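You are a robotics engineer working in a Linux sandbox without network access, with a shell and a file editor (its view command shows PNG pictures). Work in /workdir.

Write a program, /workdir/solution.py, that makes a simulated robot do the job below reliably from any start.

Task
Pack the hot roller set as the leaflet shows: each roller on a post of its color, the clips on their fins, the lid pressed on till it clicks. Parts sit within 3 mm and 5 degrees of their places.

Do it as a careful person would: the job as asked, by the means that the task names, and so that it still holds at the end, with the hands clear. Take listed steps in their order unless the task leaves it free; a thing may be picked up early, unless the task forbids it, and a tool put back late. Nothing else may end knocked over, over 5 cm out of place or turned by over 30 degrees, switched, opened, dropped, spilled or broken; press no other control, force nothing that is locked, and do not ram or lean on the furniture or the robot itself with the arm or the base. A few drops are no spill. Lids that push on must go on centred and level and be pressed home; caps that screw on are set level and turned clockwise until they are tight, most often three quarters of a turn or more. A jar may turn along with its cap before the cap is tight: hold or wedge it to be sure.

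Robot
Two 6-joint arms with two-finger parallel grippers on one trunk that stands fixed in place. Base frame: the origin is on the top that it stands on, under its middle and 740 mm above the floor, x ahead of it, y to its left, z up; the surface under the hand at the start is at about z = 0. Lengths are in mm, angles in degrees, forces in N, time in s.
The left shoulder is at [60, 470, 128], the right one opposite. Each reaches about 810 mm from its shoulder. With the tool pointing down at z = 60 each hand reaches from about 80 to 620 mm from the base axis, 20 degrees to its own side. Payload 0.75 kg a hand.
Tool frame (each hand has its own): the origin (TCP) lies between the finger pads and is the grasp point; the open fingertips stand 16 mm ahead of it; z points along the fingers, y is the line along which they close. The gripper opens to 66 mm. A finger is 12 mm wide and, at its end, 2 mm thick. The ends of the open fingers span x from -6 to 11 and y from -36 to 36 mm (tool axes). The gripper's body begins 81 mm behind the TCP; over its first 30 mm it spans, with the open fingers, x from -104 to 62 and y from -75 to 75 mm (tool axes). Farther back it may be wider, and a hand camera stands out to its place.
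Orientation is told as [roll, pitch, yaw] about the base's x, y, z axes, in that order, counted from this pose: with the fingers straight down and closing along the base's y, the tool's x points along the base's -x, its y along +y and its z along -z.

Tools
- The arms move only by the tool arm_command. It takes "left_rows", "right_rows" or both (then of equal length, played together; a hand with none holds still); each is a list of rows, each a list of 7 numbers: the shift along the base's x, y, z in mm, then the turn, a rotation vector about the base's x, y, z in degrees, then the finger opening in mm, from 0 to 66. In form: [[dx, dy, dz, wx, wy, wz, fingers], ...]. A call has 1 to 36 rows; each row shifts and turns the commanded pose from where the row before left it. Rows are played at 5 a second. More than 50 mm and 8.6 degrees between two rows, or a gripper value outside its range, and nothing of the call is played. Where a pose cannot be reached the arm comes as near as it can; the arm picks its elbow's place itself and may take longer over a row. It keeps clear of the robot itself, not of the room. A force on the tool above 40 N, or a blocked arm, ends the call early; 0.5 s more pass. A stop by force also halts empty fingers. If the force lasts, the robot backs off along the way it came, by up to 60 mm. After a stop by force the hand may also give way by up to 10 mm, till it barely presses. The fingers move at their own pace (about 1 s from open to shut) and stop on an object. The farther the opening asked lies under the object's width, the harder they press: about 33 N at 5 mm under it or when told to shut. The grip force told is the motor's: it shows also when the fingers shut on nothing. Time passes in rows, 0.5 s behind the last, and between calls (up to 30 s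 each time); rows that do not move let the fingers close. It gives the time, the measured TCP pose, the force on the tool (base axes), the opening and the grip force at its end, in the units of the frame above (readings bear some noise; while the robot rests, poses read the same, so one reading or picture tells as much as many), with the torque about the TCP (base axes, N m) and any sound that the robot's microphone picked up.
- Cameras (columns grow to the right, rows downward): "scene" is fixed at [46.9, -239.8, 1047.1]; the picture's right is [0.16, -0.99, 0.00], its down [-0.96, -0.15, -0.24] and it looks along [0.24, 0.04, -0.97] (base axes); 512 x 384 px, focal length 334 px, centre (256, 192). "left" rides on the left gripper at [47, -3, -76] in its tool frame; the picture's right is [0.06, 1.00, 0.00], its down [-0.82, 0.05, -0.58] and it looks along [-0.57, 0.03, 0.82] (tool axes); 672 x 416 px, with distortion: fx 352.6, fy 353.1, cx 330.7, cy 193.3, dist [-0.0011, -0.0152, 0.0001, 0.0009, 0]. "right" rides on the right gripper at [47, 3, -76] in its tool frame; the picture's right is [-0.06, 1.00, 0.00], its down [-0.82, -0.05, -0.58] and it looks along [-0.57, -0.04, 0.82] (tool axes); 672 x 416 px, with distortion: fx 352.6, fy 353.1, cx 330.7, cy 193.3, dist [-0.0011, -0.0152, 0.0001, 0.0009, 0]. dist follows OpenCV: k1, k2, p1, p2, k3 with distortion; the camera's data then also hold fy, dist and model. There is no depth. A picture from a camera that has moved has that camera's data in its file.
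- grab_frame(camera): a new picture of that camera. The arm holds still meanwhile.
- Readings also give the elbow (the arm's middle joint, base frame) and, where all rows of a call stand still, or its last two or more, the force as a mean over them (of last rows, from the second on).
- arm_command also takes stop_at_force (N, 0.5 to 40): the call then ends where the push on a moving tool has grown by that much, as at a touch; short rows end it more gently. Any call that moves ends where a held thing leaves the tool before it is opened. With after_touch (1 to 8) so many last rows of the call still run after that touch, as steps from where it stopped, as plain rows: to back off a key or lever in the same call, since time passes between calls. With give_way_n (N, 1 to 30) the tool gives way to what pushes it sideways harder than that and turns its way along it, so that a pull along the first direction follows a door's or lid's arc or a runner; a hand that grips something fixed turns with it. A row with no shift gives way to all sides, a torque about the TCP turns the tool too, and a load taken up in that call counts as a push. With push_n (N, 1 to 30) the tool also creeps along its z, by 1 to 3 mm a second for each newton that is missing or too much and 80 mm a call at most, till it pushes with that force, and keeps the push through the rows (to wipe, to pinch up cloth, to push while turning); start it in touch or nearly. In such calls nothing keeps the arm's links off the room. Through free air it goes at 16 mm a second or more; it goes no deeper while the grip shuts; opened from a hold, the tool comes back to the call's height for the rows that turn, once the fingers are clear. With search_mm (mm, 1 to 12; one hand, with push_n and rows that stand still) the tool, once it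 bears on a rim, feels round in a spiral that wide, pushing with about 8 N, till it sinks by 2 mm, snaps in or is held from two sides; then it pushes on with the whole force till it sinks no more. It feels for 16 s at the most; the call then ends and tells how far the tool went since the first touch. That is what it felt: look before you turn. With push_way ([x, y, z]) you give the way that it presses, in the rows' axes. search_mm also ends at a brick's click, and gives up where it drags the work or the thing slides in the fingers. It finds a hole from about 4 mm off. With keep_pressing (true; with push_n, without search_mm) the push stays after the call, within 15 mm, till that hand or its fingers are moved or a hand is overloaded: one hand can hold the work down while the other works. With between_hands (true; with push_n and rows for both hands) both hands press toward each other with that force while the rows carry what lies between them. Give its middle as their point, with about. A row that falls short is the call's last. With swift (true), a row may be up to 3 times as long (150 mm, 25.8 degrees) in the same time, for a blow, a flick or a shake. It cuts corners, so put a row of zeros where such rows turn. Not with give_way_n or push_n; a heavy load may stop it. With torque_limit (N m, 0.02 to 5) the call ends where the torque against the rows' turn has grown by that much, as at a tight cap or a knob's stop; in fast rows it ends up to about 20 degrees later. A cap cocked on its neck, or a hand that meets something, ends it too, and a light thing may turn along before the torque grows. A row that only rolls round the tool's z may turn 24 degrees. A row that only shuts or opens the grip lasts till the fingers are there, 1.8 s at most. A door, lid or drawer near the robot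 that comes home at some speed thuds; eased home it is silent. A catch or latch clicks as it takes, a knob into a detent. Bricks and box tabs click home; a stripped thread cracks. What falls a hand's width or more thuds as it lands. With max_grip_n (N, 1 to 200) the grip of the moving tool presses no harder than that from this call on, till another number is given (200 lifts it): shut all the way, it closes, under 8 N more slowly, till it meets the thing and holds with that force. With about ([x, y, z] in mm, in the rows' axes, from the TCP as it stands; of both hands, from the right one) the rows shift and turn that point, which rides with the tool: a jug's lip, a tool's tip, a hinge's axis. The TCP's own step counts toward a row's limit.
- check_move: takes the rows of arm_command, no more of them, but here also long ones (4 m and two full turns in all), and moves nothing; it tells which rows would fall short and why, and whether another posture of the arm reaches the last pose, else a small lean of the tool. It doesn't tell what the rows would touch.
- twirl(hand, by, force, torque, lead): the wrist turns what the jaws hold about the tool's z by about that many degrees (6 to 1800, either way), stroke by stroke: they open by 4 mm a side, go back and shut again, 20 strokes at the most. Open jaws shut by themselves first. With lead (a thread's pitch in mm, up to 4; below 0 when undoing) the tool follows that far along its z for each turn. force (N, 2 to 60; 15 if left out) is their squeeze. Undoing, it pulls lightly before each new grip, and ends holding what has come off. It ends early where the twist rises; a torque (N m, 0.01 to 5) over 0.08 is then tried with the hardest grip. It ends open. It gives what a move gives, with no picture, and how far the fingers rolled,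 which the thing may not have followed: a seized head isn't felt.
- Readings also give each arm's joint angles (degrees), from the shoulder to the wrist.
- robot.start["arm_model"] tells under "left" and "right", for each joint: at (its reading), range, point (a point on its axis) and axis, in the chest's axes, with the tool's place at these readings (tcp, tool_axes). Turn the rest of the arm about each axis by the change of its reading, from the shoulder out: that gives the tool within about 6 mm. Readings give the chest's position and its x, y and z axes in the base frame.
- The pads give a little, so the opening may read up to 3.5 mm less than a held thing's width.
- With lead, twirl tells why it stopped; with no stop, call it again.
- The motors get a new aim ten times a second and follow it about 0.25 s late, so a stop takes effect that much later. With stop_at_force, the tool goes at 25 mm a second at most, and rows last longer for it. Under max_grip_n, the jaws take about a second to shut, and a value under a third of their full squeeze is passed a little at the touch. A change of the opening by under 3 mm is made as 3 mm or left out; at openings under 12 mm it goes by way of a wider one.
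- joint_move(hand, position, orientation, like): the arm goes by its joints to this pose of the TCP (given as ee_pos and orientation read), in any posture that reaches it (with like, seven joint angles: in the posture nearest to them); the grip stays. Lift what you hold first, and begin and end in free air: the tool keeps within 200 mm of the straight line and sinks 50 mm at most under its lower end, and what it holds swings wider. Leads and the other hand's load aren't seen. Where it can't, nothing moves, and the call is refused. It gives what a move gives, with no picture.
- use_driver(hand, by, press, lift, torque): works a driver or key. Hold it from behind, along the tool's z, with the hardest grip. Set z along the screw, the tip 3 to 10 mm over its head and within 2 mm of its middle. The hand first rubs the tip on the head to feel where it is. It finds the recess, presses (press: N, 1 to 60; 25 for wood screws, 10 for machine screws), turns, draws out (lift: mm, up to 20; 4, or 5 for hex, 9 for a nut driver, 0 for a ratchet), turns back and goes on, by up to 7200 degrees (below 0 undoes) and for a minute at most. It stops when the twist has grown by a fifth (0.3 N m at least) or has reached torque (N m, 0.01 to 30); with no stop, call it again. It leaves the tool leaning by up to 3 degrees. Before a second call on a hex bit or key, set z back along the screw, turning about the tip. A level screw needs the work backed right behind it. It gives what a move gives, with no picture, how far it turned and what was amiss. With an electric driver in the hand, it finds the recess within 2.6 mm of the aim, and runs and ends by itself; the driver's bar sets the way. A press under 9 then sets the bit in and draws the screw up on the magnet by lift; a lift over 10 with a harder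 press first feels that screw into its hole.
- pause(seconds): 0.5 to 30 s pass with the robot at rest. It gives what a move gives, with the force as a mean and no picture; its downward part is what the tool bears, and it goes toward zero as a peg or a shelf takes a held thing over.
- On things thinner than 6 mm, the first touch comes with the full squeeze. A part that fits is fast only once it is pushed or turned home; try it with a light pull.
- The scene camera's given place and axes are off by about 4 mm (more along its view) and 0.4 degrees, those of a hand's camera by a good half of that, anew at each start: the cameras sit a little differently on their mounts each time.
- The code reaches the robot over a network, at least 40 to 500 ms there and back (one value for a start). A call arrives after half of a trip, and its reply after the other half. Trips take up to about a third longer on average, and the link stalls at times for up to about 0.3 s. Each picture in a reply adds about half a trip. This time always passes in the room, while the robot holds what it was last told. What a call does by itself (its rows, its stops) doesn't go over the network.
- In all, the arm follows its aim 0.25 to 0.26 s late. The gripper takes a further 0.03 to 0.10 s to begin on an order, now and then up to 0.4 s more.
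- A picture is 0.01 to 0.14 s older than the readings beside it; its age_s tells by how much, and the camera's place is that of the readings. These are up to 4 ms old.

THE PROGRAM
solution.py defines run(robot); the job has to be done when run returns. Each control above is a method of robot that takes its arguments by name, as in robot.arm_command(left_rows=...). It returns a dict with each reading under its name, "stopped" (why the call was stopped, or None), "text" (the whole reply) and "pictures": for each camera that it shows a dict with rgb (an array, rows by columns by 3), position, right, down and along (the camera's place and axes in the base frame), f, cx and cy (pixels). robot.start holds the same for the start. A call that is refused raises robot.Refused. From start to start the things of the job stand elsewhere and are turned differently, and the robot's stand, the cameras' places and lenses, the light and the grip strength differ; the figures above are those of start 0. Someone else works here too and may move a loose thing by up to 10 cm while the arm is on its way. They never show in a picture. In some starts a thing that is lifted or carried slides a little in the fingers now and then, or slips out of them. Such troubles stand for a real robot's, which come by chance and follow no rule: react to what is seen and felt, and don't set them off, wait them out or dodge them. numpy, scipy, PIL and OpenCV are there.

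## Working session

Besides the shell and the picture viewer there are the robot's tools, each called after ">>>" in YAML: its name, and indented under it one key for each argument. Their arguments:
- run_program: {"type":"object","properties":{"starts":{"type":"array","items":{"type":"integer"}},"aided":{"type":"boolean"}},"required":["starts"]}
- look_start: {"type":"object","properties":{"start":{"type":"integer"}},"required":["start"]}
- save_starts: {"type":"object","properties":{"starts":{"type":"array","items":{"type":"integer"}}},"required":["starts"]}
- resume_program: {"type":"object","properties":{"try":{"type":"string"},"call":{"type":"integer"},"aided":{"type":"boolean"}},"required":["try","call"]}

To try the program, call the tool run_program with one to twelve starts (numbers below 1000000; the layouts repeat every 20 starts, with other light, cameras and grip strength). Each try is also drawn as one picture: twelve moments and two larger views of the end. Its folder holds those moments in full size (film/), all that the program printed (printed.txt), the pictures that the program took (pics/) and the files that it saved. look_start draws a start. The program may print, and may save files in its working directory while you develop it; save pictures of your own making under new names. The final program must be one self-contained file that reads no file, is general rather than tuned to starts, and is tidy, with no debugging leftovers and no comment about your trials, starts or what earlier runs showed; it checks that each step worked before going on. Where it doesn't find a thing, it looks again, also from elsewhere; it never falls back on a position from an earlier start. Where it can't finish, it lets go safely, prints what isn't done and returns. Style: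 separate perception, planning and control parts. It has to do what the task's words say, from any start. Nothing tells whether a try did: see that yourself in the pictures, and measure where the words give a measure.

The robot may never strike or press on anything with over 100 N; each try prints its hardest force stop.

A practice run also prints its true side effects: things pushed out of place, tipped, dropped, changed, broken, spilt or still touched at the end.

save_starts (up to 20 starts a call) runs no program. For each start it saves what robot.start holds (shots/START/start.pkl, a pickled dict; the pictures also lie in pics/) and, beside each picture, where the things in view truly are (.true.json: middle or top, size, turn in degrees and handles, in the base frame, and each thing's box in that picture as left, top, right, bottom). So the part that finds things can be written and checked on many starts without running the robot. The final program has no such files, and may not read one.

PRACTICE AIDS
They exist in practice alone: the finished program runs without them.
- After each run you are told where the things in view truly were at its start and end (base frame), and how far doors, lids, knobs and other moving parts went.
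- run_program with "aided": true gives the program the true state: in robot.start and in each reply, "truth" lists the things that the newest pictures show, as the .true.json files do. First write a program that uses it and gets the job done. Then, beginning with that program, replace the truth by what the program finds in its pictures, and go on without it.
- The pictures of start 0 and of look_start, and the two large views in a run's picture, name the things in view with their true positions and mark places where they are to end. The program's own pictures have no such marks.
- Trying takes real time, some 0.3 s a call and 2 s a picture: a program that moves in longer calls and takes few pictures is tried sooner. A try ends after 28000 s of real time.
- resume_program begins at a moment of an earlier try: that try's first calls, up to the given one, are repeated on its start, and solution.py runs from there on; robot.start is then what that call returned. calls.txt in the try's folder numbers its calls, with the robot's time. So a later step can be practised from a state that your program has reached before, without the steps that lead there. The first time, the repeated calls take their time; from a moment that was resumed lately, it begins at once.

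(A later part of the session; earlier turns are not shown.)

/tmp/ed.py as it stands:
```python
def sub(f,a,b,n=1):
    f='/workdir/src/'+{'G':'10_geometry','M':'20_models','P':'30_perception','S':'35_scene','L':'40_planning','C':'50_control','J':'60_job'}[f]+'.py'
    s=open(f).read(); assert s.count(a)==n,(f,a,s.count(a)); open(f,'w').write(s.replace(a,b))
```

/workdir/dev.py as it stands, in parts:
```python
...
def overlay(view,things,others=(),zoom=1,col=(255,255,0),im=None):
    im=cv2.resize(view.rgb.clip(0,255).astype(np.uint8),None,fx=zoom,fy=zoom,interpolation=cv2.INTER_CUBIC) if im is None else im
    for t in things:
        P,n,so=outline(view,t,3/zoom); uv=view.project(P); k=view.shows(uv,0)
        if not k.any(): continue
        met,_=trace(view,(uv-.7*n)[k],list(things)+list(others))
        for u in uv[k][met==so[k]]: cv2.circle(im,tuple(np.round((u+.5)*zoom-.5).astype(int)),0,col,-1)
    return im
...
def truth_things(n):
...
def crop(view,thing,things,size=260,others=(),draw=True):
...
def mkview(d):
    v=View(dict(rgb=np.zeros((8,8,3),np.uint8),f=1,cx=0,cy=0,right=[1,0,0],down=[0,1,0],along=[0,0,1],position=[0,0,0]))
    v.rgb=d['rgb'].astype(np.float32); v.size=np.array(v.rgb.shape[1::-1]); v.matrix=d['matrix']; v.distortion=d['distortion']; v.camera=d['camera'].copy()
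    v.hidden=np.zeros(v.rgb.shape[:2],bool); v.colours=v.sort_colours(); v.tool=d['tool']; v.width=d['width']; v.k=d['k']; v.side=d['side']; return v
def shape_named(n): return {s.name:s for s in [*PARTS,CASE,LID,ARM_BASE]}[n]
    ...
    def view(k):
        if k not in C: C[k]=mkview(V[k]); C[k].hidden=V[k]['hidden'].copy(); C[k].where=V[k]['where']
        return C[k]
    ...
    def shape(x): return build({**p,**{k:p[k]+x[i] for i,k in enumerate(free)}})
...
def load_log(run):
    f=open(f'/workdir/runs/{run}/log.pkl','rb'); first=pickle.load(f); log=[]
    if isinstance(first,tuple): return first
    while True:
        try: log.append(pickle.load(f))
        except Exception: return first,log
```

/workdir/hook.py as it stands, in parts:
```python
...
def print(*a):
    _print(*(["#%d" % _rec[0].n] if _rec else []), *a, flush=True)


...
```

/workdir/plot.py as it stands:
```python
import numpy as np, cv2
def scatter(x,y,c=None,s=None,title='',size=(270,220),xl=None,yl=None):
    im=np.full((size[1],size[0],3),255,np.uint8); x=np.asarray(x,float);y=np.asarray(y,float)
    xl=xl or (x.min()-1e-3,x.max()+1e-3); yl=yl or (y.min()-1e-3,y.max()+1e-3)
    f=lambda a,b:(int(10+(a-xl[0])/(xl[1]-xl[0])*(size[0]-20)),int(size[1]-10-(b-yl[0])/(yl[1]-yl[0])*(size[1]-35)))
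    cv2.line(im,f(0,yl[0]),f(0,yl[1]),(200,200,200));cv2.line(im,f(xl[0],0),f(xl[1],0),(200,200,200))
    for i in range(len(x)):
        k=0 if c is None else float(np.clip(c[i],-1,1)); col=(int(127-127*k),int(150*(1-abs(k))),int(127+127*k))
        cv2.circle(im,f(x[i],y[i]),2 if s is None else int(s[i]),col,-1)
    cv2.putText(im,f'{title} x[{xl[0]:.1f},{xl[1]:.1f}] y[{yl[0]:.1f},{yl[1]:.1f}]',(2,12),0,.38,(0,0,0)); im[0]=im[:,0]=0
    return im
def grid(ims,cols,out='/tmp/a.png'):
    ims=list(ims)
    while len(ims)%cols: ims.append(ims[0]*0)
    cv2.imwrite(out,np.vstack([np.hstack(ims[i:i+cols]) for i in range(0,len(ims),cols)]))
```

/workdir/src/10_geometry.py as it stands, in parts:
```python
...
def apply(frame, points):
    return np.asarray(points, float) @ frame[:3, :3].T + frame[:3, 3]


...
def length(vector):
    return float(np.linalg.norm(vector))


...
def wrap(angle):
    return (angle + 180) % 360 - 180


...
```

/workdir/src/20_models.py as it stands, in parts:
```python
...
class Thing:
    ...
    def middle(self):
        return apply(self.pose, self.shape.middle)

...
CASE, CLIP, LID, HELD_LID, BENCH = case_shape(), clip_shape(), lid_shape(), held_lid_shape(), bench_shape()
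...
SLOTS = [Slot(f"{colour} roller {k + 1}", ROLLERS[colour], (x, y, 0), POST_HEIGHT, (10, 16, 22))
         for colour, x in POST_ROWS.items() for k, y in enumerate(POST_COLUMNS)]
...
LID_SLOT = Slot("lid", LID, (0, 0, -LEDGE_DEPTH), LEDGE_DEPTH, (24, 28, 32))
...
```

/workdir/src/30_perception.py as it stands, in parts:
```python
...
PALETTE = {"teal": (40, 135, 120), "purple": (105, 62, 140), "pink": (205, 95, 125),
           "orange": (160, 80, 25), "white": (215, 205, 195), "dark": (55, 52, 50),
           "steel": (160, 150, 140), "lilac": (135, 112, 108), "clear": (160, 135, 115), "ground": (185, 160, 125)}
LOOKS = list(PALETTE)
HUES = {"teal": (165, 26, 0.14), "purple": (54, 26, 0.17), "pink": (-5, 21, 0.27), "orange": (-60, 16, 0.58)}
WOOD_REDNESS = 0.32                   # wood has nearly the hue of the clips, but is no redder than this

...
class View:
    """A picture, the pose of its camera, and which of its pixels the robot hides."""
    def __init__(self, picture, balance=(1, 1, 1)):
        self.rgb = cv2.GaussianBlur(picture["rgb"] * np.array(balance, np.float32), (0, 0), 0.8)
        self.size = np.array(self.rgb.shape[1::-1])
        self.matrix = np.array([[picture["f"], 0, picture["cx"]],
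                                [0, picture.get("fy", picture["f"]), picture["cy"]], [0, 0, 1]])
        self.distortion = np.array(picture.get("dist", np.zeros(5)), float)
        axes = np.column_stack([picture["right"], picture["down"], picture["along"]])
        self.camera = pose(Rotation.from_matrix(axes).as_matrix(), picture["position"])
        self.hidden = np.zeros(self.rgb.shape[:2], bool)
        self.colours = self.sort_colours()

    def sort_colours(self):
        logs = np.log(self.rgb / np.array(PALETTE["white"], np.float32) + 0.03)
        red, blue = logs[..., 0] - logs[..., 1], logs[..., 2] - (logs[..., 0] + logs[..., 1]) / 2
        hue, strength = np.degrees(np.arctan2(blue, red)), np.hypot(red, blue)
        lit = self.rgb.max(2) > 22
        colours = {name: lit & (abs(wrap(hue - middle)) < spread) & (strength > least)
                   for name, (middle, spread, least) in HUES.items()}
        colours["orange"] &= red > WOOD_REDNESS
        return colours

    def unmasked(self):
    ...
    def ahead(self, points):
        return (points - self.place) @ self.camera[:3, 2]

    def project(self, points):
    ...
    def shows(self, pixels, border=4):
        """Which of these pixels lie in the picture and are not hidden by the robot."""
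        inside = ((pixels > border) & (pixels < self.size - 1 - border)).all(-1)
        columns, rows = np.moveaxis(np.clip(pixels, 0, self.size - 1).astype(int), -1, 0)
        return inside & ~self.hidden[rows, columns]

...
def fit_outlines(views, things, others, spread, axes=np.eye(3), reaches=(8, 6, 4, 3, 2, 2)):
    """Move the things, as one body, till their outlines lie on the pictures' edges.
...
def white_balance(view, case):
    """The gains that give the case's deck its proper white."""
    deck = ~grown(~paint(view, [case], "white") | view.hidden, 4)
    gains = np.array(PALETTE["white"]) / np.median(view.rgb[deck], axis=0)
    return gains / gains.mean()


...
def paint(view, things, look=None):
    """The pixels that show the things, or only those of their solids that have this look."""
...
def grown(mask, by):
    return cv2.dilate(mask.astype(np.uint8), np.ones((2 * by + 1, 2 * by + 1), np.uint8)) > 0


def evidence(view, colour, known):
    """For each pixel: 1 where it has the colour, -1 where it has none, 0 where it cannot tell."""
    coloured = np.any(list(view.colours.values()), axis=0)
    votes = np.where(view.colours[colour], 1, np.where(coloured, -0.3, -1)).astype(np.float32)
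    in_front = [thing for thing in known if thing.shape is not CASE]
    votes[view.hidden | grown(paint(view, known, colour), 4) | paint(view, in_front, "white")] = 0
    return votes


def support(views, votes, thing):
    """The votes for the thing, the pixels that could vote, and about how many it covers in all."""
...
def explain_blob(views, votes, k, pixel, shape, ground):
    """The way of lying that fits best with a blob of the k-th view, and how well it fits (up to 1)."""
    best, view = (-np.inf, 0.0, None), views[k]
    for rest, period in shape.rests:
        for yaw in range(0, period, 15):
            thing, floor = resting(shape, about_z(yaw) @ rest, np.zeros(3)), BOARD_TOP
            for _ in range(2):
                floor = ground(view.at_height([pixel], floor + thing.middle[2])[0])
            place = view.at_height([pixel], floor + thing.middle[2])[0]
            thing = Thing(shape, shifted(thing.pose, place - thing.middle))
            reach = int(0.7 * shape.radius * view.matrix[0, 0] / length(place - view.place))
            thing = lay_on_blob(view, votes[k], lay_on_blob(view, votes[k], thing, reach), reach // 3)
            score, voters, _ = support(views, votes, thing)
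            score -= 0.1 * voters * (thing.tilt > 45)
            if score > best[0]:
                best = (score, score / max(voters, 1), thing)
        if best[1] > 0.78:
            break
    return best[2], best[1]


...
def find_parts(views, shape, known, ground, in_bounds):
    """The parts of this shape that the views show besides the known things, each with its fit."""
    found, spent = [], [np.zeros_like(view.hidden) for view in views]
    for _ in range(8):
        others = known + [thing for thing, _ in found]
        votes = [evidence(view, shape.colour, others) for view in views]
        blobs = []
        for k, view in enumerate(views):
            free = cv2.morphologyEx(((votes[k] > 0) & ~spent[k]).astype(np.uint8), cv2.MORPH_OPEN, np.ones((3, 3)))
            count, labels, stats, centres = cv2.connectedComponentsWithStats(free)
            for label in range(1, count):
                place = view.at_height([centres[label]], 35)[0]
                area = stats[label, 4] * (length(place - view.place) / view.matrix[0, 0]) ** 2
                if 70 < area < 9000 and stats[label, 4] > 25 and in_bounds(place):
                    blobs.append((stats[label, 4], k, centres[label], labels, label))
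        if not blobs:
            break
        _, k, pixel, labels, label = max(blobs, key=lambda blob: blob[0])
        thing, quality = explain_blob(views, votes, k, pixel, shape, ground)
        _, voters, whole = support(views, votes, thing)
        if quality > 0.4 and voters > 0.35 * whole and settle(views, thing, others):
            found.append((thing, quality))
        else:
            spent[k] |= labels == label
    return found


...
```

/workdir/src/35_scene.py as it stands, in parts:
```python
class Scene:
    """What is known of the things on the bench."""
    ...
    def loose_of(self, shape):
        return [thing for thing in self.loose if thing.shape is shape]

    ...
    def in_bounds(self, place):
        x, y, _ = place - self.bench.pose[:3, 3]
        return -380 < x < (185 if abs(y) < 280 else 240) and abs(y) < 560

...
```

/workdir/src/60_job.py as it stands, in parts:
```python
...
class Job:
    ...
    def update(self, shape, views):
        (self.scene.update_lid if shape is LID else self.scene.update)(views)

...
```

```bash
cd /workdir && cat > /tmp/e1.py <<'E'
exec(open('/tmp/ed.py').read())
sub('P','''HUES = {"teal": (165, 26, 0.14), "purple": (54, 26, 0.17), "pink": (-5, 21, 0.27), "orange": (-60, 16, 0.58)}
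WOOD_REDNESS = 0.32  ''','''NEUTRAL = (225, 205, 182)             # the tint that all colours fade to in sheen and shade
HUES = {"teal": (155, 19, 0.19), "purple": (62, 22, 0.16), "pink": (0, 24, 0.24), "orange": (-60, 16, 0.48)}
WOOD_REDNESS = 0.28  ''')
sub('P','np.array(PALETTE["white"], np.float32) + 0.03)','np.array(NEUTRAL, np.float32) + 0.03)')
sub('P','''        self.size = np.array(self.rgb.shape[1::-1])
''','''        self.size, self.glare = np.array(self.rgb.shape[1::-1]), picture["rgb"].max(2) > 235
''')
sub('P','''    """The gains that give the case's deck its proper white."""
    deck = ~grown(~paint(view, [case], "white") | view.hidden, 4)
    gains = np.array(PALETTE["white"]) / np.median(view.rgb[deck], axis=0)
    return gains / gains.mean()
''','''    """The gains that give the case's deck its proper white, judged where it does not glare."""
    deck = ~grown(~paint(view, [case], "white") | view.hidden, 4) & ~grown(view.glare, 1)
    gains = np.array(PALETTE["white"]) / np.median(view.rgb[deck], axis=0) if deck.sum() > 200 else np.ones(3)
    return gains / gains.mean()
''')
E
python3 /tmp/e1.py; python3 - <<'E'
exec(open('/workdir/dev.py').read())
for t in truth_things(14): print(t.shape.name,t.middle)
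SN,_=pickle.load(open('/tmp/s_014_start134.pkl','rb'))
for s in SN[:1]+SN[5:6]+SN[-30:-29]: print(s['k'],[(n,p[:3,3].round()) for n,p in s['loose'] if 'purple' in n])
E
grep "PLAN\|>>>" /tmp/t_014_start134.txt | head -12 | cut -c1-150; grep purple /tmp/t_014_start134.txt | grep update | head -30 | cut -c1-150
```

```text
teal roller [463. -95.  41.]
teal roller [ 425. -214.   42.]
teal roller [ 490. -224.   42.]
purple roller [ 470. -150.   41.]
purple roller [ 458. -276.   42.]
purple roller [ 246. -279.   42.]
pink roller [ 238. -234.   42.]
pink roller [ 397. -159.   41.]
pink roller [331. -95.  41.]
clip [253. -95.  28.]
clip [ 158. -139.   19.]
clip [ 385. -100.   28.]
lid [370. 353.  59.]
39 [('purple roller', array([ 463., -269.,    9.])), ('purple roller', array([ 474., -141.,    9.]))]
86 [('purple roller', array([ 462., -270.,    8.])), ('purple roller', array([ 472., -142.,    9.]))]
575 []
44 >>> PLAN right teal roller [427. -208.5 42.2] tilt 1 slot None cost 6.0 pad [0. 0. 54.] across [-0.7 0.7 0.] lean 0 1
64 >>> PLAN left teal roller [162.3 -25.7 32.9] tilt 0 slot teal roller 1 cost 0.9 pad [0. 0. 54.] across [1. 0.3 0.] lean 10 10
88 >>> PLAN right teal roller [493. -217.3 41.1] tilt 1 slot None cost 6.3 pad [0. 0. 54.] across [-0.3 1. 0.] lean 10 9
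109 >>> PLAN left teal roller [160.8 -26.2 32.9] tilt 0 slot teal roller 2 cost 1.7 pad [0. 0. 54.] across [1. 0.3 0.] lean 10 10
134 >>> PLAN right teal roller [464.2 -88.1 40.8] tilt 1 slot teal roller 3 cost 7.5 pad [0. 0. 54.] across [-0.3 1. 0.] lean 35 35
158 >>> PLAN right purple roller [461.6 -270.5 42.] tilt 1 slot None cost 6.0 pad [0. 0. 54.] across [-0.7 0.7 0.] lean 0 1
180 >>> PLAN left purple roller [160.7 -26.3 32.6] tilt 0 slot purple roller 1 cost 1.4 pad [0. 0. 54.] across [1. 0.3 0.] lean 10 10
205 >>> PLAN right purple roller [472.4 -142.7 39.] tilt 1 slot None cost 6.6 pad [0. 0. 54.] across [-0.7 0.7 0.] lean 15 14
225 >>> PLAN left purple roller [161.5 -24.3 32.1] tilt 0 slot purple roller 2 cost 2.0 pad [0. 0. 54.] across [1. 0.3 0.] lean 10 10
276 >>> purple roller 3: no purple roller is within reach
308 >>> purple roller 3: no purple roller is within reach
340 >>> purple roller 3: no purple roller is within reach
30 fit survey/update purple roller 46 0.78 rot [0. -0. 0.1] d [-1. 0.4 -0.4] at [473.9 -142. 41.3]
32 fit survey/update purple roller 98 0.99 rot [0. -0.1 1.7] d [0.3 0.5 -0.8] at [462.8 -269.1 40.9]
34 fit survey/update purple roller 68 0.94 rot [0.1 -0. 0.3] d [0.4 0.5 -0.6] at [473.5 -141.3 41.1]
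34 fit survey/update purple roller 78 0.99 rot [-0. -0.1 -2.1] d [-0.2 0.2 -0.5] at [463.4 -269. 41.2]
42 fit update/update/update purple roller 83 0.98 rot [-0.1 -0.2 -5.] d [-1. 0.4 -0.5] at [462.9 -270.1 41.2]
42 fit update/update/update purple roller 102 0.85 rot [0.1 -0.1 1.6] d [1.2 1.3 -1.3] at [473.3 -141.2 40.4]
44 fit update/update/update purple roller 237 0.83 rot [0.2 -0.2 -3.1] d [0.5 0.9 -0.9] at [472.2 -141.9 40.8]
44 fit update/update/update purple roller 242 0.9 rot [0.2 -0.5 0.3] d [0.8 0.2 -0.3] at [461.7 -270.7 41.4]
86 fit update/update/update purple roller 120 0.95 rot [0.1 0. -1.3] d [0.6 0.1 -1.2] at [461.7 -270.5 40.5]
88 fit update/update/update purple roller 120 0.95 rot [0.1 0. -1.3] d [0.6 0.1 -1.2] at [461.7 -270.5 40.5]
132 fit update/update/update purple roller 148 0.94 rot [0.1 -0.3 -4.3] d [1.2 0.7 -1.7] at [472.6 -143.3 40.]
134 fit update/update/update purple roller 206 0.76 rot [-0.4 -0.1 4.9] d [0.1 1.2 0.9] at [470.9 -144.2 42.6]
156 fit update/update/update purple roller 137 0.99 rot [0. -0.2 0.6] d [0.7 0.3 -1.6] at [462.9 -270. 40.1]
158 fit update/update/update purple roller 318 0.96 rot [0.2 -0.5 -1.5] d [0.1 0. 0.1] at [461.6 -270.5 41.8]
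178 fit update/update/update purple roller 129 0.93 rot [0. -0.1 2.6] d [0.3 -0.4 -0.6] at [161. -26.6 31.7]
180 fit update/update/update purple roller 318 0.94 rot [-0. -0.1 0.8] d [0. -0.1 0.3] at [160.7 -26.3 32.6]
203 fit update/update/update purple roller 134 0.97 rot [0.1 -0.2 0.5] d [1.3 1. -1.8] at [472.6 -142.6 39.9]
205 fit update/update/update purple roller 310 0.89 rot [0.2 -0.3 -3.4] d [1.6 1.7 -2.5] at [472.4 -142.8 39.2]
223 fit update/update/update purple roller 123 0.88 rot [-0. -0. 1.4] d [0.3 -0.4 -0.3] at [161.7 -24.4 32.]
225 fit update/update/update purple roller 306 0.91 rot [-0.2 -0.1 0.1] d [0.4 -0.4 -0.2] at [161.5 -24.3 32.1]
272 fit update/update/update purple roller 23 0.31 rot [0. -0. 0.2] d [-0.4 3.3 0.] at [413.5 547.3 32.3]
276 fit update/update/update purple roller 21 0.28 rot [-3.5 1.2 -1.9] d [-0.9 0.3 -0.2] at [409.1 536.9 14.1]
276 fit update/update/update purple roller 33 0.47 rot [-8.8 2.5 3.9] d [6.4 0.6 0.4] at [482.4 539.3 14.7]
304 fit update/update/update purple roller 21 0.33 rot [0. -0. -0.9] d [0.3 1. -0.] at [413.6 546.8 32.3]
308 fit update/update/update purple roller 25 0.32 rot [-9.8 1.8 8.6] d [1.4 2.2 -0.] at [411.6 539. 14.3]
308 fit update/update/update purple roller 31 0.44 rot [-9.8 2.7 4.1] d [5.8 -0.4 0.3] at [482. 538.5 14.6]
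336 fit update/update/update purple roller 17 0.27 rot [0. -0. 0.8] d [0.5 1.7 0.] at [413.3 548.2 32.3]
340 fit update/update/update purple roller 20 0.26 rot [-10.3 2.4 5.2] d [2.7 -0.1 -0.1] at [412.9 537. 14.2]
340 fit update/update/update purple roller 33 0.47 rot [-10. 2.4 4.8] d [6.2 -0.2 0.3] at [482.4 538.8 14.6]
368 fit update/update/update purple roller 24 0.53 rot [3.4 -0.2 -9.9] d [3.1 -3.4 0.1] at [416. 531.2 14.4]
```

```bash
cd /workdir && cat >> dev.py <<'E'
def raw_views(run):
    """views of a dumped try, made anew from its raw pictures with the present white balance"""
    V,L,case=pickle.load(open(f'/tmp/d_{run}.pkl','rb')); st,log=load_log(run); B={'left':np.ones(3),'right':np.ones(3)}; C={}
    def view(k,cache=True):
        if k in C: return C[k]
        n,a,r=log[k-1]; p=dict(r['pictures'][a['camera']]); p['rgb']=cv2.imdecode(p['rgb'],1); v=View(p,B[a['camera']]); v.camera=V[k]['camera'].copy(); v.hidden=V[k]['hidden']; v.where=V[k]['where']; v.k=k; v.tool=V[k]['tool']; v.width=V[k]['width']; v.side=a['camera']
        if cache: C[k]=v
        return v
    for l in L:
        if l['name']=='case' and l['where'].endswith('calibrate') and l['share']>.6:
            s=V[l['k']]['side']; B[s]=B[s]*white_balance(view(l['k'],False),Thing(CASE,l['after']))
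    SN,cal=pickle.load(open(f'/tmp/s_{run}.pkl','rb'))
    def scene(k):
        s=[s for s in SN if s['k']<=k] or SN[:1]; s=s[-1]; sc=Scene([np.array([60,470,128.]),np.array([60,-470,128.])],s['bench']+np.diag([0,0,0,0])); sc.case.pose=s['case'].copy()
        sc.loose=[Thing(shape_named(n),p.copy()) for n,p in s['loose']]; sc.filled=[x for x in SLOTS+[LID_SLOT] if x.name in s['filled']]; return sc
    return view,scene,V,L
E
cat > /tmp/r1.py <<'E'
exec(open('/workdir/dev.py').read())
for run in sys.argv[1:]:
    view,scene,V,L=raw_views(run); sc=scene(0); sc.loose=[]; n=int(run[-3:])
    for k in [k for k in V if V[k]['where']=='survey/look_over/look_at'][:4]: sc.update([view(k)])
    T=[t for t in truth_things(n) if t.shape is not LID]; out=[]
    for t in T:
        d=min([length(t.middle-o.middle) for o in sc.loose_of(t.shape)],default=999)
        if d>14: out.append(f'miss {t.shape.name} {t.middle.round()} {d:.0f}')
    for o in sc.loose:
        if min(length(t.middle-o.middle) for t in T if t.shape is o.shape)>14: out.append(f'extra {o.shape.name} {o.middle.round()} tilt {o.tilt:.0f}')
    print(run,len(sc.loose),*out,flush=True)
E
R=$(ls /tmp/d_01[24]_*.pkl | sed 's/.*d_//; s/.pkl//' | grep -v "130\|014_start12"); set -- $R; python3 /tmp/r1.py $(echo $R | cut -d' ' -f1-9) > /tmp/o1 2>&1 & python3 /tmp/r1.py $(echo $R | cut -d' ' -f10-) > /tmp/o2 2>&1; wait; cat /tmp/o1 /tmp/o2
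```

```text
012_start121 11 miss teal roller [ 460. -163.   41.] 16 miss purple roller [ 492. -230.   41.] 15 miss pink roller [ 218. -324.   42.] 208 miss pink roller [ 383. -183.   41.] 15 miss clip [ 495. -300.   28.] 15 extra teal roller [ 471. -152.   41.] tilt 0 extra purple roller [ 503. -219.   42.] tilt 0 extra pink roller [ 394. -173.   41.] tilt 0 extra clip [ 507. -292.   28.] tilt 3
012_start122 11 miss clip [ 135. -123.   19.] 151 extra clip [ 247. -224.   28.] tilt 4
012_start123 12
012_start124 11 miss clip [ 71. -95.  19.] 212
012_start125 11 miss clip [ 112. -164.   19.] 125
012_start126 11 miss clip [ 168. -263.   19.] 81
012_start127 11 miss purple roller [ 223. -369.   42.] 203
012_start128 11 miss clip [111. -36.  19.] 123 extra clip [ 248. -212.   28.] tilt 2
012_start131 11 miss clip [ 199. -158.   28.] 54
014_start132 11 miss pink roller [ 311. -322.   41.] 96
014_start133 11 miss clip [ 160. -156.   19.] 101
014_start134 10 miss pink roller [ 238. -234.   42.] 174 miss clip [ 158. -139.   19.] 108
014_start135 11 miss pink roller [ 215. -372.   42.] 148
014_start136 10 miss clip [ 203. -149.   29.] 103 miss clip [ 134. -149.   19.] 171
014_start137 11 miss clip [ 130. -139.   19.] 92
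014_start138 12
014_start139 8 miss purple roller [ 240. -323.   41.] 133 miss pink roller [ 325. -280.   41.] 130 miss pink roller [ 494. -184.   41.] 94 miss clip [ 146. -187.   19.] 102 miss clip [ 253. -273.   28.] 77 extra purple roller [443. 496.  15.] tilt 92
014_start140 11 miss pink roller [ 166. -366.   11.] 192 miss clip [ 137. -191.   19.] 93 extra purple roller [423. 484.  15.] tilt 90
```

```bash
cd /workdir && cat > /tmp/e2.py <<'E'
exec(open('/tmp/ed.py').read())
sub('S','and abs(y) < 560','and -560 < y < 410')
E
python3 /tmp/e2.py; cat > /tmp/r1.py <<'E'
exec(open('/workdir/dev.py').read())
for run in sys.argv[1:]:
    view,scene,V,L=raw_views(run); n=int(run[-3:]); first=min(l['k'] for l in L if 'confirm' in l['where'])
    T=[t for t in truth_things(n) if t.shape is not LID]; out=[]; tot=0
    for k in [k for k in V if k<first and 'calibrate' not in V[k]['where'] and 'find_case' not in V[k]['where']]:
        sc=scene(0); sc.loose=[]; v=view(k); sc.update([v])
        for t in T:
            px=v.project(apply(t.pose,t.shape.skin)); vis=(v.shows(px)&(v.ahead(apply(t.pose,t.shape.skin))>20)).mean()
            d=min([length(t.middle-o.middle) for o in sc.loose_of(t.shape)],default=999); tot+=vis>.75
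            if d>20 and vis>.75: out.append(f'| {k} miss {t.shape.name} {t.middle.round()} {d:.0f} vis {vis:.2f}')
        for o in sc.loose:
            if min(length(t.middle-o.middle) for t in T if t.shape is o.shape)>20 or o.tilt>25: out.append(f'| {k} extra {o.shape.name} {o.middle.round()} tilt {o.tilt:.0f}')
    print(run,tot,*out,flush=True)
E
R=$(ls /tmp/d_01[24]_*.pkl | sed 's/.*d_//; s/.pkl//' | grep -v "130\|014_start12"); set -- $R; python3 /tmp/r1.py $(echo $R | cut -d' ' -f1-9) > /tmp/o1 2>&1 & python3 /tmp/r1.py $(echo $R | cut -d' ' -f10-) > /tmp/o2 2>&1; wait; cat /tmp/o1 /tmp/o2 | sed 's/  */ /g'
```

```text
012_start121 28 | 32 miss pink roller [ 383. -183. 41.] 189 vis 1.00 | 34 miss pink roller [ 411. -374. 42.] 999 vis 1.00 | 36 miss pink roller [ 218. -324. 42.] 232 vis 1.00
012_start122 36 | 32 miss pink roller [ 374. -273. 42.] 999 vis 1.00 | 32 miss pink roller [ 313. -208. 41.] 999 vis 1.00 | 32 miss clip [ 295. -105. 28.] 999 vis 1.00 | 34 miss pink roller [ 374. -273. 42.] 129 vis 1.00 | 34 miss pink roller [ 313. -208. 41.] 188 vis 1.00 | 36 miss clip [ 135. -123. 19.] 151 vis 1.00 | 36 extra clip [ 247. -224. 28.] tilt 4
012_start123 42 | 32 miss pink roller [ 309. -234. 41.] 208 vis 1.00 | 32 miss pink roller [ 331. -195. 41.] 173 vis 1.00 | 34 miss clip [ 254. -223. 28.] 999 vis 1.00
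012_start124 35 | 32 miss clip [281. -89. 28.] 999 vis 1.00 | 34 miss purple roller [ 284. -277. 42.] 52 vis 1.00 | 34 miss clip [ 305. -232. 28.] 999 vis 1.00
012_start125 25 | 32 miss pink roller [ 314. -206. 42.] 160 vis 1.00 | 34 miss clip [ 231. -195. 29.] 999 vis 0.95 | 34 miss clip [ 290. -319. 29.] 999 vis 0.99
012_start126 28 | 32 miss teal roller [ 315. -284. 42.] 95 vis 1.00 | 32 miss pink roller [ 310. -227. 42.] 999 vis 1.00 | 34 extra pink roller [ 308. -230. 41.] tilt 180 | 36 miss pink roller [ 310. -227. 42.] 144 vis 1.00 | 36 miss clip [ 168. -263. 19.] 81 vis 1.00
012_start127 31 | 32 miss pink roller [ 314. -301. 41.] 224 vis 1.00 | 32 miss clip [ 256. -181. 28.] 90 vis 1.00 | 34 miss pink roller [ 314. -301. 41.] 68 vis 1.00 | 36 miss purple roller [ 223. -369. 42.] 999 vis 1.00
012_start128 35 | 30 miss clip [236. -36. 28.] 999 vis 1.00 | 32 miss pink roller [ 487. -113. 42.] 55 vis 0.97 | 32 miss clip [236. -36. 28.] 999 vis 1.00 | 36 extra clip [ 248. -212. 28.] tilt 2 | 41 miss teal roller [ 368. -213. 42.] 147 vis 1.00 | 41 miss pink roller [ 487. -113. 42.] 56 vis 1.00 | 43 miss pink roller [ 487. -113. 42.] 56 vis 0.91 | 43 extra clip [ 246. -207. 28.] tilt 3
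012_start131 34 | 34 miss pink roller [ 321. -265. 42.] 148 vis 1.00 | 34 miss clip [ 238. -121. 28.] 999 vis 1.00 | 34 miss clip [ 253. -223. 29.] 999 vis 0.90 | 36 miss clip [ 199. -158. 28.] 54 vis 1.00 | 42 miss clip [ 238. -121. 28.] 999 vis 0.95 | 44 miss teal roller [ 300. -157. 41.] 38 vis 1.00 | 44 miss clip [ 238. -121. 28.] 999 vis 0.91 | 44 extra teal roller [ 336. -168. 43.] tilt 1
014_start132 29 | 32 miss pink roller [ 394. -292. 41.] 87 vis 1.00 | 32 miss pink roller [ 311. -322. 41.] 99 vis 1.00 | 32 extra pink roller [ 337. -226. 41.] tilt 180 | 34 miss pink roller [ 311. -322. 41.] 101 vis 1.00 | 36 miss pink roller [ 311. -322. 41.] 96 vis 1.00
014_start133 34 | 34 miss pink roller [ 310. -316. 42.] 44 vis 1.00 | 34 miss clip [ 242. -219. 28.] 156 vis 1.00 | 36 miss clip [ 160. -156. 19.] 101 vis 1.00
014_start134 33 | 32 miss pink roller [ 397. -159. 41.] 999 vis 1.00 | 32 miss pink roller [331. -95. 41.] 999 vis 1.00 | 32 miss clip [253. -95. 28.] 133 vis 1.00 | 36 miss pink roller [ 238. -234. 42.] 174 vis 1.00 | 36 miss clip [ 158. -139. 19.] 108 vis 1.00
014_start135 36 | 34 miss pink roller [ 364. -371. 42.] 999 vis 1.00 | 34 miss clip [ 253. -259. 28.] 149 vis 0.94 | 36 miss pink roller [ 215. -372. 42.] 999 vis 1.00 | 36 miss pink roller [ 392. -230. 41.] 999 vis 1.00 | 42 miss teal roller [ 544. -319. 32.] 212 vis 1.00 | 44 miss teal roller [ 544. -319. 32.] 211 vis 1.00 | 44 miss pink roller [ 392. -230. 41.] 143 vis 1.00
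014_start136 65 | 32 miss clip [ 300. -124. 28.] 999 vis 1.00 | 32 extra pink roller [ 483. -111. 42.] tilt 180 | 34 miss pink roller [ 496. -210. 42.] 102 vis 1.00 | 34 miss pink roller [ 305. -319. 42.] 277 vis 1.00 | 34 miss clip [ 203. -149. 29.] 101 vis 0.88 | 36 miss pink roller [ 480. -110. 41.] 271 vis 1.00 | 36 miss clip [ 203. -149. 29.] 103 vis 1.00 | 44 miss pink roller [ 480. -110. 41.] 103 vis 1.00 | 44 miss clip [ 300. -124. 28.] 999 vis 1.00 | 46 miss pink roller [ 496. -210. 42.] 102 vis 1.00 | 46 miss pink roller [ 305. -319. 42.] 276 vis 1.00 | 48 miss pink roller [ 480. -110. 41.] 271 vis 1.00 | 48 miss clip [ 203. -149. 29.] 103 vis 1.00 | 54 miss pink roller [ 480. -110. 41.] 999 vis 1.00 | 54 miss clip [ 300. -124. 28.] 999 vis 1.00 | 56 miss pink roller [ 480. -110. 41.] 999 vis 1.00
014_start137 33 | 36 miss clip [ 130. -139. 19.] 92 vis 1.00 | 41 miss pink roller [ 460. -233. 42.] 171 vis 1.00 | 43 miss pink roller [ 460. -233. 42.] 172 vis 1.00
014_start138 28 | 34 miss clip [ 259. -212. 28.] 999 vis 0.99 | 36 extra clip [ 165. -186. 19.] tilt 172
014_start139 35 | 30 miss teal roller [ 443. -179. 41.] 78 vis 1.00 | 30 miss pink roller [ 494. -184. 41.] 94 vis 0.90 | 32 miss purple roller [ 317. -156. 41.] 180 vis 1.00 | 32 miss pink roller [ 400. -172. 41.] 999 vis 1.00 | 32 miss pink roller [ 494. -184. 41.] 999 vis 1.00 | 34 miss pink roller [ 325. -280. 41.] 999 vis 1.00 | 34 miss pink roller [ 494. -184. 41.] 999 vis 1.00 | 34 miss clip [ 249. -198. 28.] 999 vis 1.00 | 36 miss purple roller [ 240. -323. 41.] 185 vis 1.00 | 36 miss pink roller [ 400. -172. 41.] 999 vis 1.00 | 36 miss clip [ 146. -187. 19.] 102 vis 1.00 | 36 miss clip [ 253. -273. 28.] 77 vis 1.00
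014_start140 30 | 32 miss teal roller [ 302. -202. 41.] 103 vis 1.00 | 32 miss purple roller [ 423. -199. 41.] 999 vis 1.00 | 32 miss pink roller [ 358. -181. 41.] 191 vis 1.00 | 34 miss teal roller [ 302. -202. 41.] 102 vis 0.82 | 34 miss purple roller [ 305. -374. 42.] 226 vis 1.00 | 34 miss pink roller [ 354. -372. 42.] 999 vis 1.00 | 34 miss clip [ 285. -321. 29.] 999 vis 1.00 | 36 miss purple roller [ 423. -199. 41.] 208 vis 1.00 | 42 miss teal roller [ 302. -202. 41.] 103 vis 0.92
```

```bash
cd /workdir && cat > /tmp/r2.py <<'E'
exec(open('/workdir/dev.py').read())
ims=[]
_settle=settle; _explain=explain_blob; LOG=[]
def explain_blob(views,votes,k,pixel,shape,ground):
    t,q=_explain(views,votes,k,pixel,shape,ground); s=support(views,votes,t); LOG.append([t,f'q{q:.2f} v{s[1]/s[2]:.2f}']); return t,q
def settle(views,thing,others):
    tilt = 8 if thing.shape is CLIP else 5 if 45 < thing.tilt < 135 else 0.3
    fit = fit_outlines(views, [thing], others, (tilt, tilt, 10, 5, 5, 1.5)); LOG[-1][1]+=f' s{fit.share:.2f} e{fit.edges}'
    return _settle(views,thing,others)
for run in sys.argv[1:]:
    view,scene,V,L=raw_views(run); n=int(run[-3:]); first=min(l['k'] for l in L if 'confirm' in l['where'])
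    T=[t for t in truth_things(n) if t.shape is not LID]
    for k in [k for k in V if k<min(first,45) and 'calibrate' not in V[k]['where'] and 'find_case' not in V[k]['where']]:
        sc=scene(0); sc.loose=[]; v=view(k); LOG.clear(); sc.update([v])
        for t in T:
            px=v.project(apply(t.pose,t.shape.skin)); vis=(v.shows(px)&(v.ahead(apply(t.pose,t.shape.skin))>20)).mean()
            d=min([length(t.middle-o.middle) for o in sc.loose_of(t.shape)],default=999)
            if d>20 and vis>.75:
                l=[x for x in LOG if x[0].shape is t.shape and length(x[0].middle-t.middle)<45]
                im=crop(v,t,[x[0] for x in l[:1]],200); cv2.putText(im,f'{n} {k}',(2,14),0,.45,(255,0,0),1); cv2.putText(im,l[0][1] if l else 'no blob',(2,194),0,.45,(255,0,0),1); ims.append(im)
grid(ims[:35],7)
E
python3 /tmp/r2.py 014_start139 014_start140 014_start134 014_start135 012_start122
```

```text
(no output)
```

View /tmp/a.png

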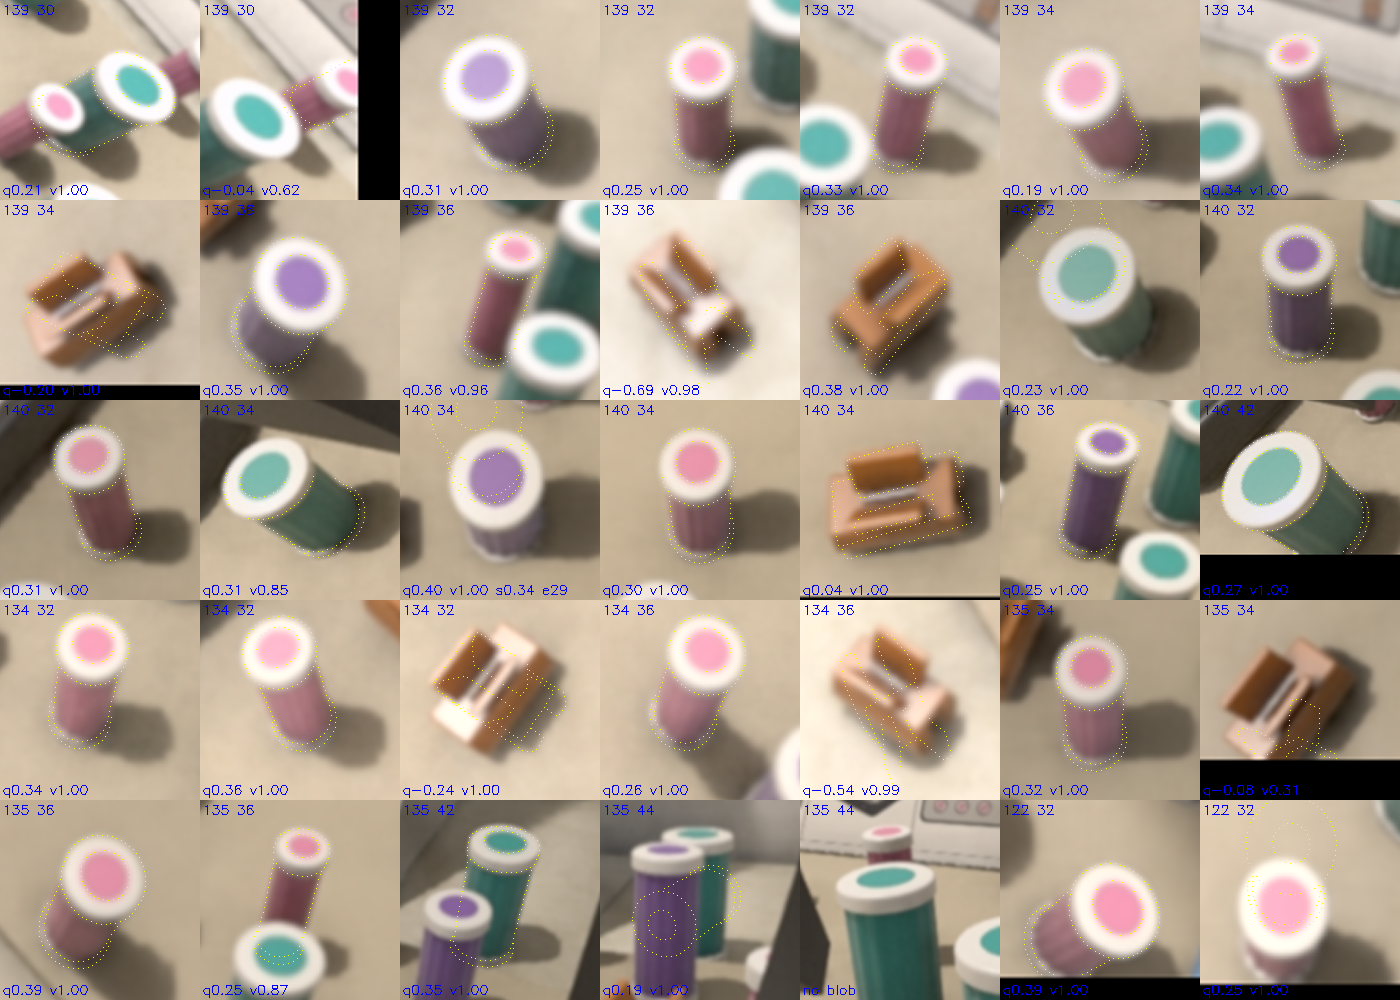

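```bash
cd /workdir && cat > /tmp/e3.py <<'E'
exec(open('/tmp/ed.py').read())
sub('P','''WOOD_REDNESS = 0.28                   # wood has nearly the hue of the clips, but is no redder than this
''','''WOOD_HUE, WOOD_REDNESS = -63, 0.28    # wood has nearly the colour of the clips, but stays under both of these
''')
sub('P','''        self.colours = self.sort_colours()

    def sort_colours(self):
''','''        self.tints = self.measure_tints()
        self.colours = {name: tint > 1 for name, tint in self.tints.items()}

    def measure_tints(self):
        """For each colour, how strongly each pixel has it; from 1 on there is no doubt."""
''')
sub('P','''        colours = {name: lit & (abs(wrap(hue - middle)) < spread) & (strength > least)
                   for name, (middle, spread, least) in HUES.items()}
        colours["orange"] &= red > WOOD_REDNESS
        return colours
''','''        tints = {name: (lit & (abs(wrap(hue - middle)) < spread)) * strength / enough
                 for name, (middle, spread, enough) in HUES.items()}
        tints["orange"] *= (hue > WOOD_HUE) | (red > WOOD_REDNESS)
        return tints
''')
sub('P','''    """For each pixel: 1 where it has the colour, -1 where it has none, 0 where it cannot tell."""
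    coloured = np.any(list(view.colours.values()), axis=0)
    votes = np.where(view.colours[colour], 1, np.where(coloured, -0.3, -1)).astype(np.float32)
''','''    """For each pixel: up to 1 where it has the colour, -1 where it has none, 0 where it cannot tell."""
    votes = np.interp(view.tints[colour], (0.35, 0.55, 1), (-1, 0.1, 1)).astype(np.float32)
    votes[(votes < -0.3) & np.any(list(view.colours.values()), axis=0)] = -0.3
''')
sub('P','((votes[k] > 0) & ~spent[k])','((votes[k] > 0.8) & ~spent[k])')
sub('P','if quality > 0.4 and','if quality > 0.3 and')
E
python3 /tmp/e3.py; sed -i "s/v.colours=v.sort_colours();/v.tints=v.measure_tints(); v.colours={n:t>1 for n,t in v.tints.items()};/" dev.py
cat > /tmp/r1.sh <<'E'
R=$(ls /tmp/d_01[24]_*.pkl | sed 's/.*d_//; s/.pkl//' | grep -v "130\|014_start12"); python3 /tmp/r1.py $(echo $R | cut -d' ' -f1-9) > /tmp/o1 2>&1 & python3 /tmp/r1.py $(echo $R | cut -d' ' -f10-) > /tmp/o2 2>&1; wait; cat /tmp/o1 /tmp/o2 | sed 's/  */ /g; s/ roller//g; s/\. / /g; s/\.\]/]/g; s/ vis [0-9.]*//g'
E
sh /tmp/r1.sh
```

```text
012_start121 28 | 32 extra pink [ 392 -174 42] tilt 180
012_start122 36 | 32 miss clip [ 295 -105 28] 999 | 36 miss clip [ 135 -123 19] 152 | 36 extra clip [ 247 -225 28] tilt 2
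012_start123 42
012_start124 35 | 32 miss clip [281 -89 28] 999
012_start125 25
012_start126 28 | 32 extra pink [ 309 -229 41] tilt 180 | 34 extra pink [ 308 -230 41] tilt 180 | 36 miss clip [ 168 -263 19] 81
012_start127 31 | 32 miss clip [ 256 -181 28] 90
012_start128 35 | 32 miss clip [236 -36 28] 999 | 34 extra clip [ 240 -213 28] tilt 2 | 36 extra clip [ 248 -212 28] tilt 1 | 41 miss teal [ 368 -213 42] 147 | 43 miss pink [ 487 -113 42] 55 | 43 extra clip [ 246 -207 28] tilt 2
012_start131 34 | 34 miss clip [ 253 -223 29] 106 | 44 miss teal [ 300 -157 41] 38 | 44 miss clip [ 238 -121 28] 999 | 44 extra teal [ 336 -168 43] tilt 1
014_start132 29 | 32 miss pink [ 311 -322 41] 94 | 32 extra pink [ 337 -226 41] tilt 180 | 36 extra pink [ 338 -225 42] tilt 180
014_start133 34 | 34 miss clip [ 242 -219 28] 156
014_start134 33 | 32 miss clip [253 -95 28] 133 | 34 extra pink [ 240 -231 42] tilt 180 | 36 miss clip [ 158 -139 19] 108
014_start135 36 | 34 miss clip [ 253 -259 28] 149 | 44 miss teal [ 544 -319 32] 211 | 44 miss pink [ 392 -230 41] 143
014_start136 65 | 30 extra purple [436 399 25] tilt 87 | 32 miss clip [ 300 -124 28] 999 | 32 extra pink [ 483 -111 42] tilt 180 | 34 extra teal [174 -66 32] tilt 0 | 34 extra pink [ 483 -110 42] tilt 180 | 34 extra pink [ 307 -320 42] tilt 180 | 36 extra pink [ 483 -109 42] tilt 180 | 44 miss clip [ 300 -124 28] 999 | 44 extra pink [ 484 -110 42] tilt 180 | 46 extra pink [ 306 -321 42] tilt 180 | 54 miss pink [ 480 -110 41] 28 | 54 extra pink [ 498 -103 21] tilt 87 | 56 miss pink [ 480 -110 41] 999
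014_start137 33 | 36 miss clip [ 130 -139 19] 92 | 43 miss pink [ 460 -233 42] 172
014_start138 28
014_start139 35 | 30 miss pink [ 494 -184 41] 94 | 34 miss clip [ 249 -198 28] 999 | 36 miss clip [ 146 -187 19] 102
014_start140 30 | 32 miss teal [ 302 -202 41] 103 | 42 miss teal [ 302 -202 41] 103
```

```bash
cd /workdir && cat > /tmp/e4.py <<'E'
exec(open('/tmp/ed.py').read())
sub('P','score -= 0.1 * voters * (thing.tilt > 45)','score -= 0.1 * voters * (thing.tilt / 90) ** 2')
E
python3 /tmp/e4.py; cat > /tmp/r3.py <<'E'
exec(open('/workdir/dev.py').read())
ims=[]
for a in sys.argv[1:]:
    run,k=a.split(':'); view,scene,V,L=raw_views(run); sc=scene(int(k)); sc.loose=[]; v=view(int(k)); sc.update([v])
    print(a,[(t.shape.name,t.middle.round(),round(t.tilt)) for t in sc.loose])
    ims.append(np.ascontiguousarray(overlay(v,sc.loose)[::-1,::-1,::-1]))
grid(ims,2)
E
python3 /tmp/r3.py 014_start136:30 014_start136:34 014_start136:54 014_start140:32 | sed 's/array//g;s/  */ /g'
```

```text
014_start136:30 [('teal roller', ([ 354., -142., 41.]), 0), ('teal roller', ([ 423., -127., 42.]), 0), ('purple roller', ([ 388., -192., 42.]), 0), ('purple roller', ([436., 399., 25.]), 87), ('pink roller', ([ 500., -210., 42.]), 0), ('clip', ([ 302., -123., 28.]), 4), ('clip', ([ 209., -154., 28.]), 8)]
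014_start136:34 [('teal roller', ([ 391., -304., 41.]), 0), ('teal roller', ([174., -66., 32.]), 0), ('purple roller', ([ 388., -193., 42.]), 0), ('purple roller', ([ 454., -282., 42.]), 0), ('purple roller', ([ 513., -290., 42.]), 0), ('pink roller', ([ 484., -108., 42.]), 0), ('pink roller', ([ 500., -211., 41.]), 0), ('clip', ([ 301., -124., 28.]), 4), ('clip', ([ 204., -149., 28.]), 1)]
014_start136:54 [('teal roller', ([ 423., -129., 42.]), 0), ('teal roller', ([ 355., -144., 41.]), 0), ('purple roller', ([ 511., -292., 41.]), 0), ('purple roller', ([ 453., -282., 42.]), 0), ('purple roller', ([ 389., -195., 41.]), 0), ('pink roller', ([ 498., -103., 21.]), 87), ('clip', ([ 301., -125., 29.]), 1)]
014_start140:32 [('teal roller', ([ 478., -214., 41.]), 0), ('teal roller', ([ 387., -260., 41.]), 0), ('purple roller', ([ 424., -197., 42.]), 0), ('pink roller', ([ 356., -372., 41.]), 0), ('pink roller', ([ 359., -179., 41.]), 0)]
```

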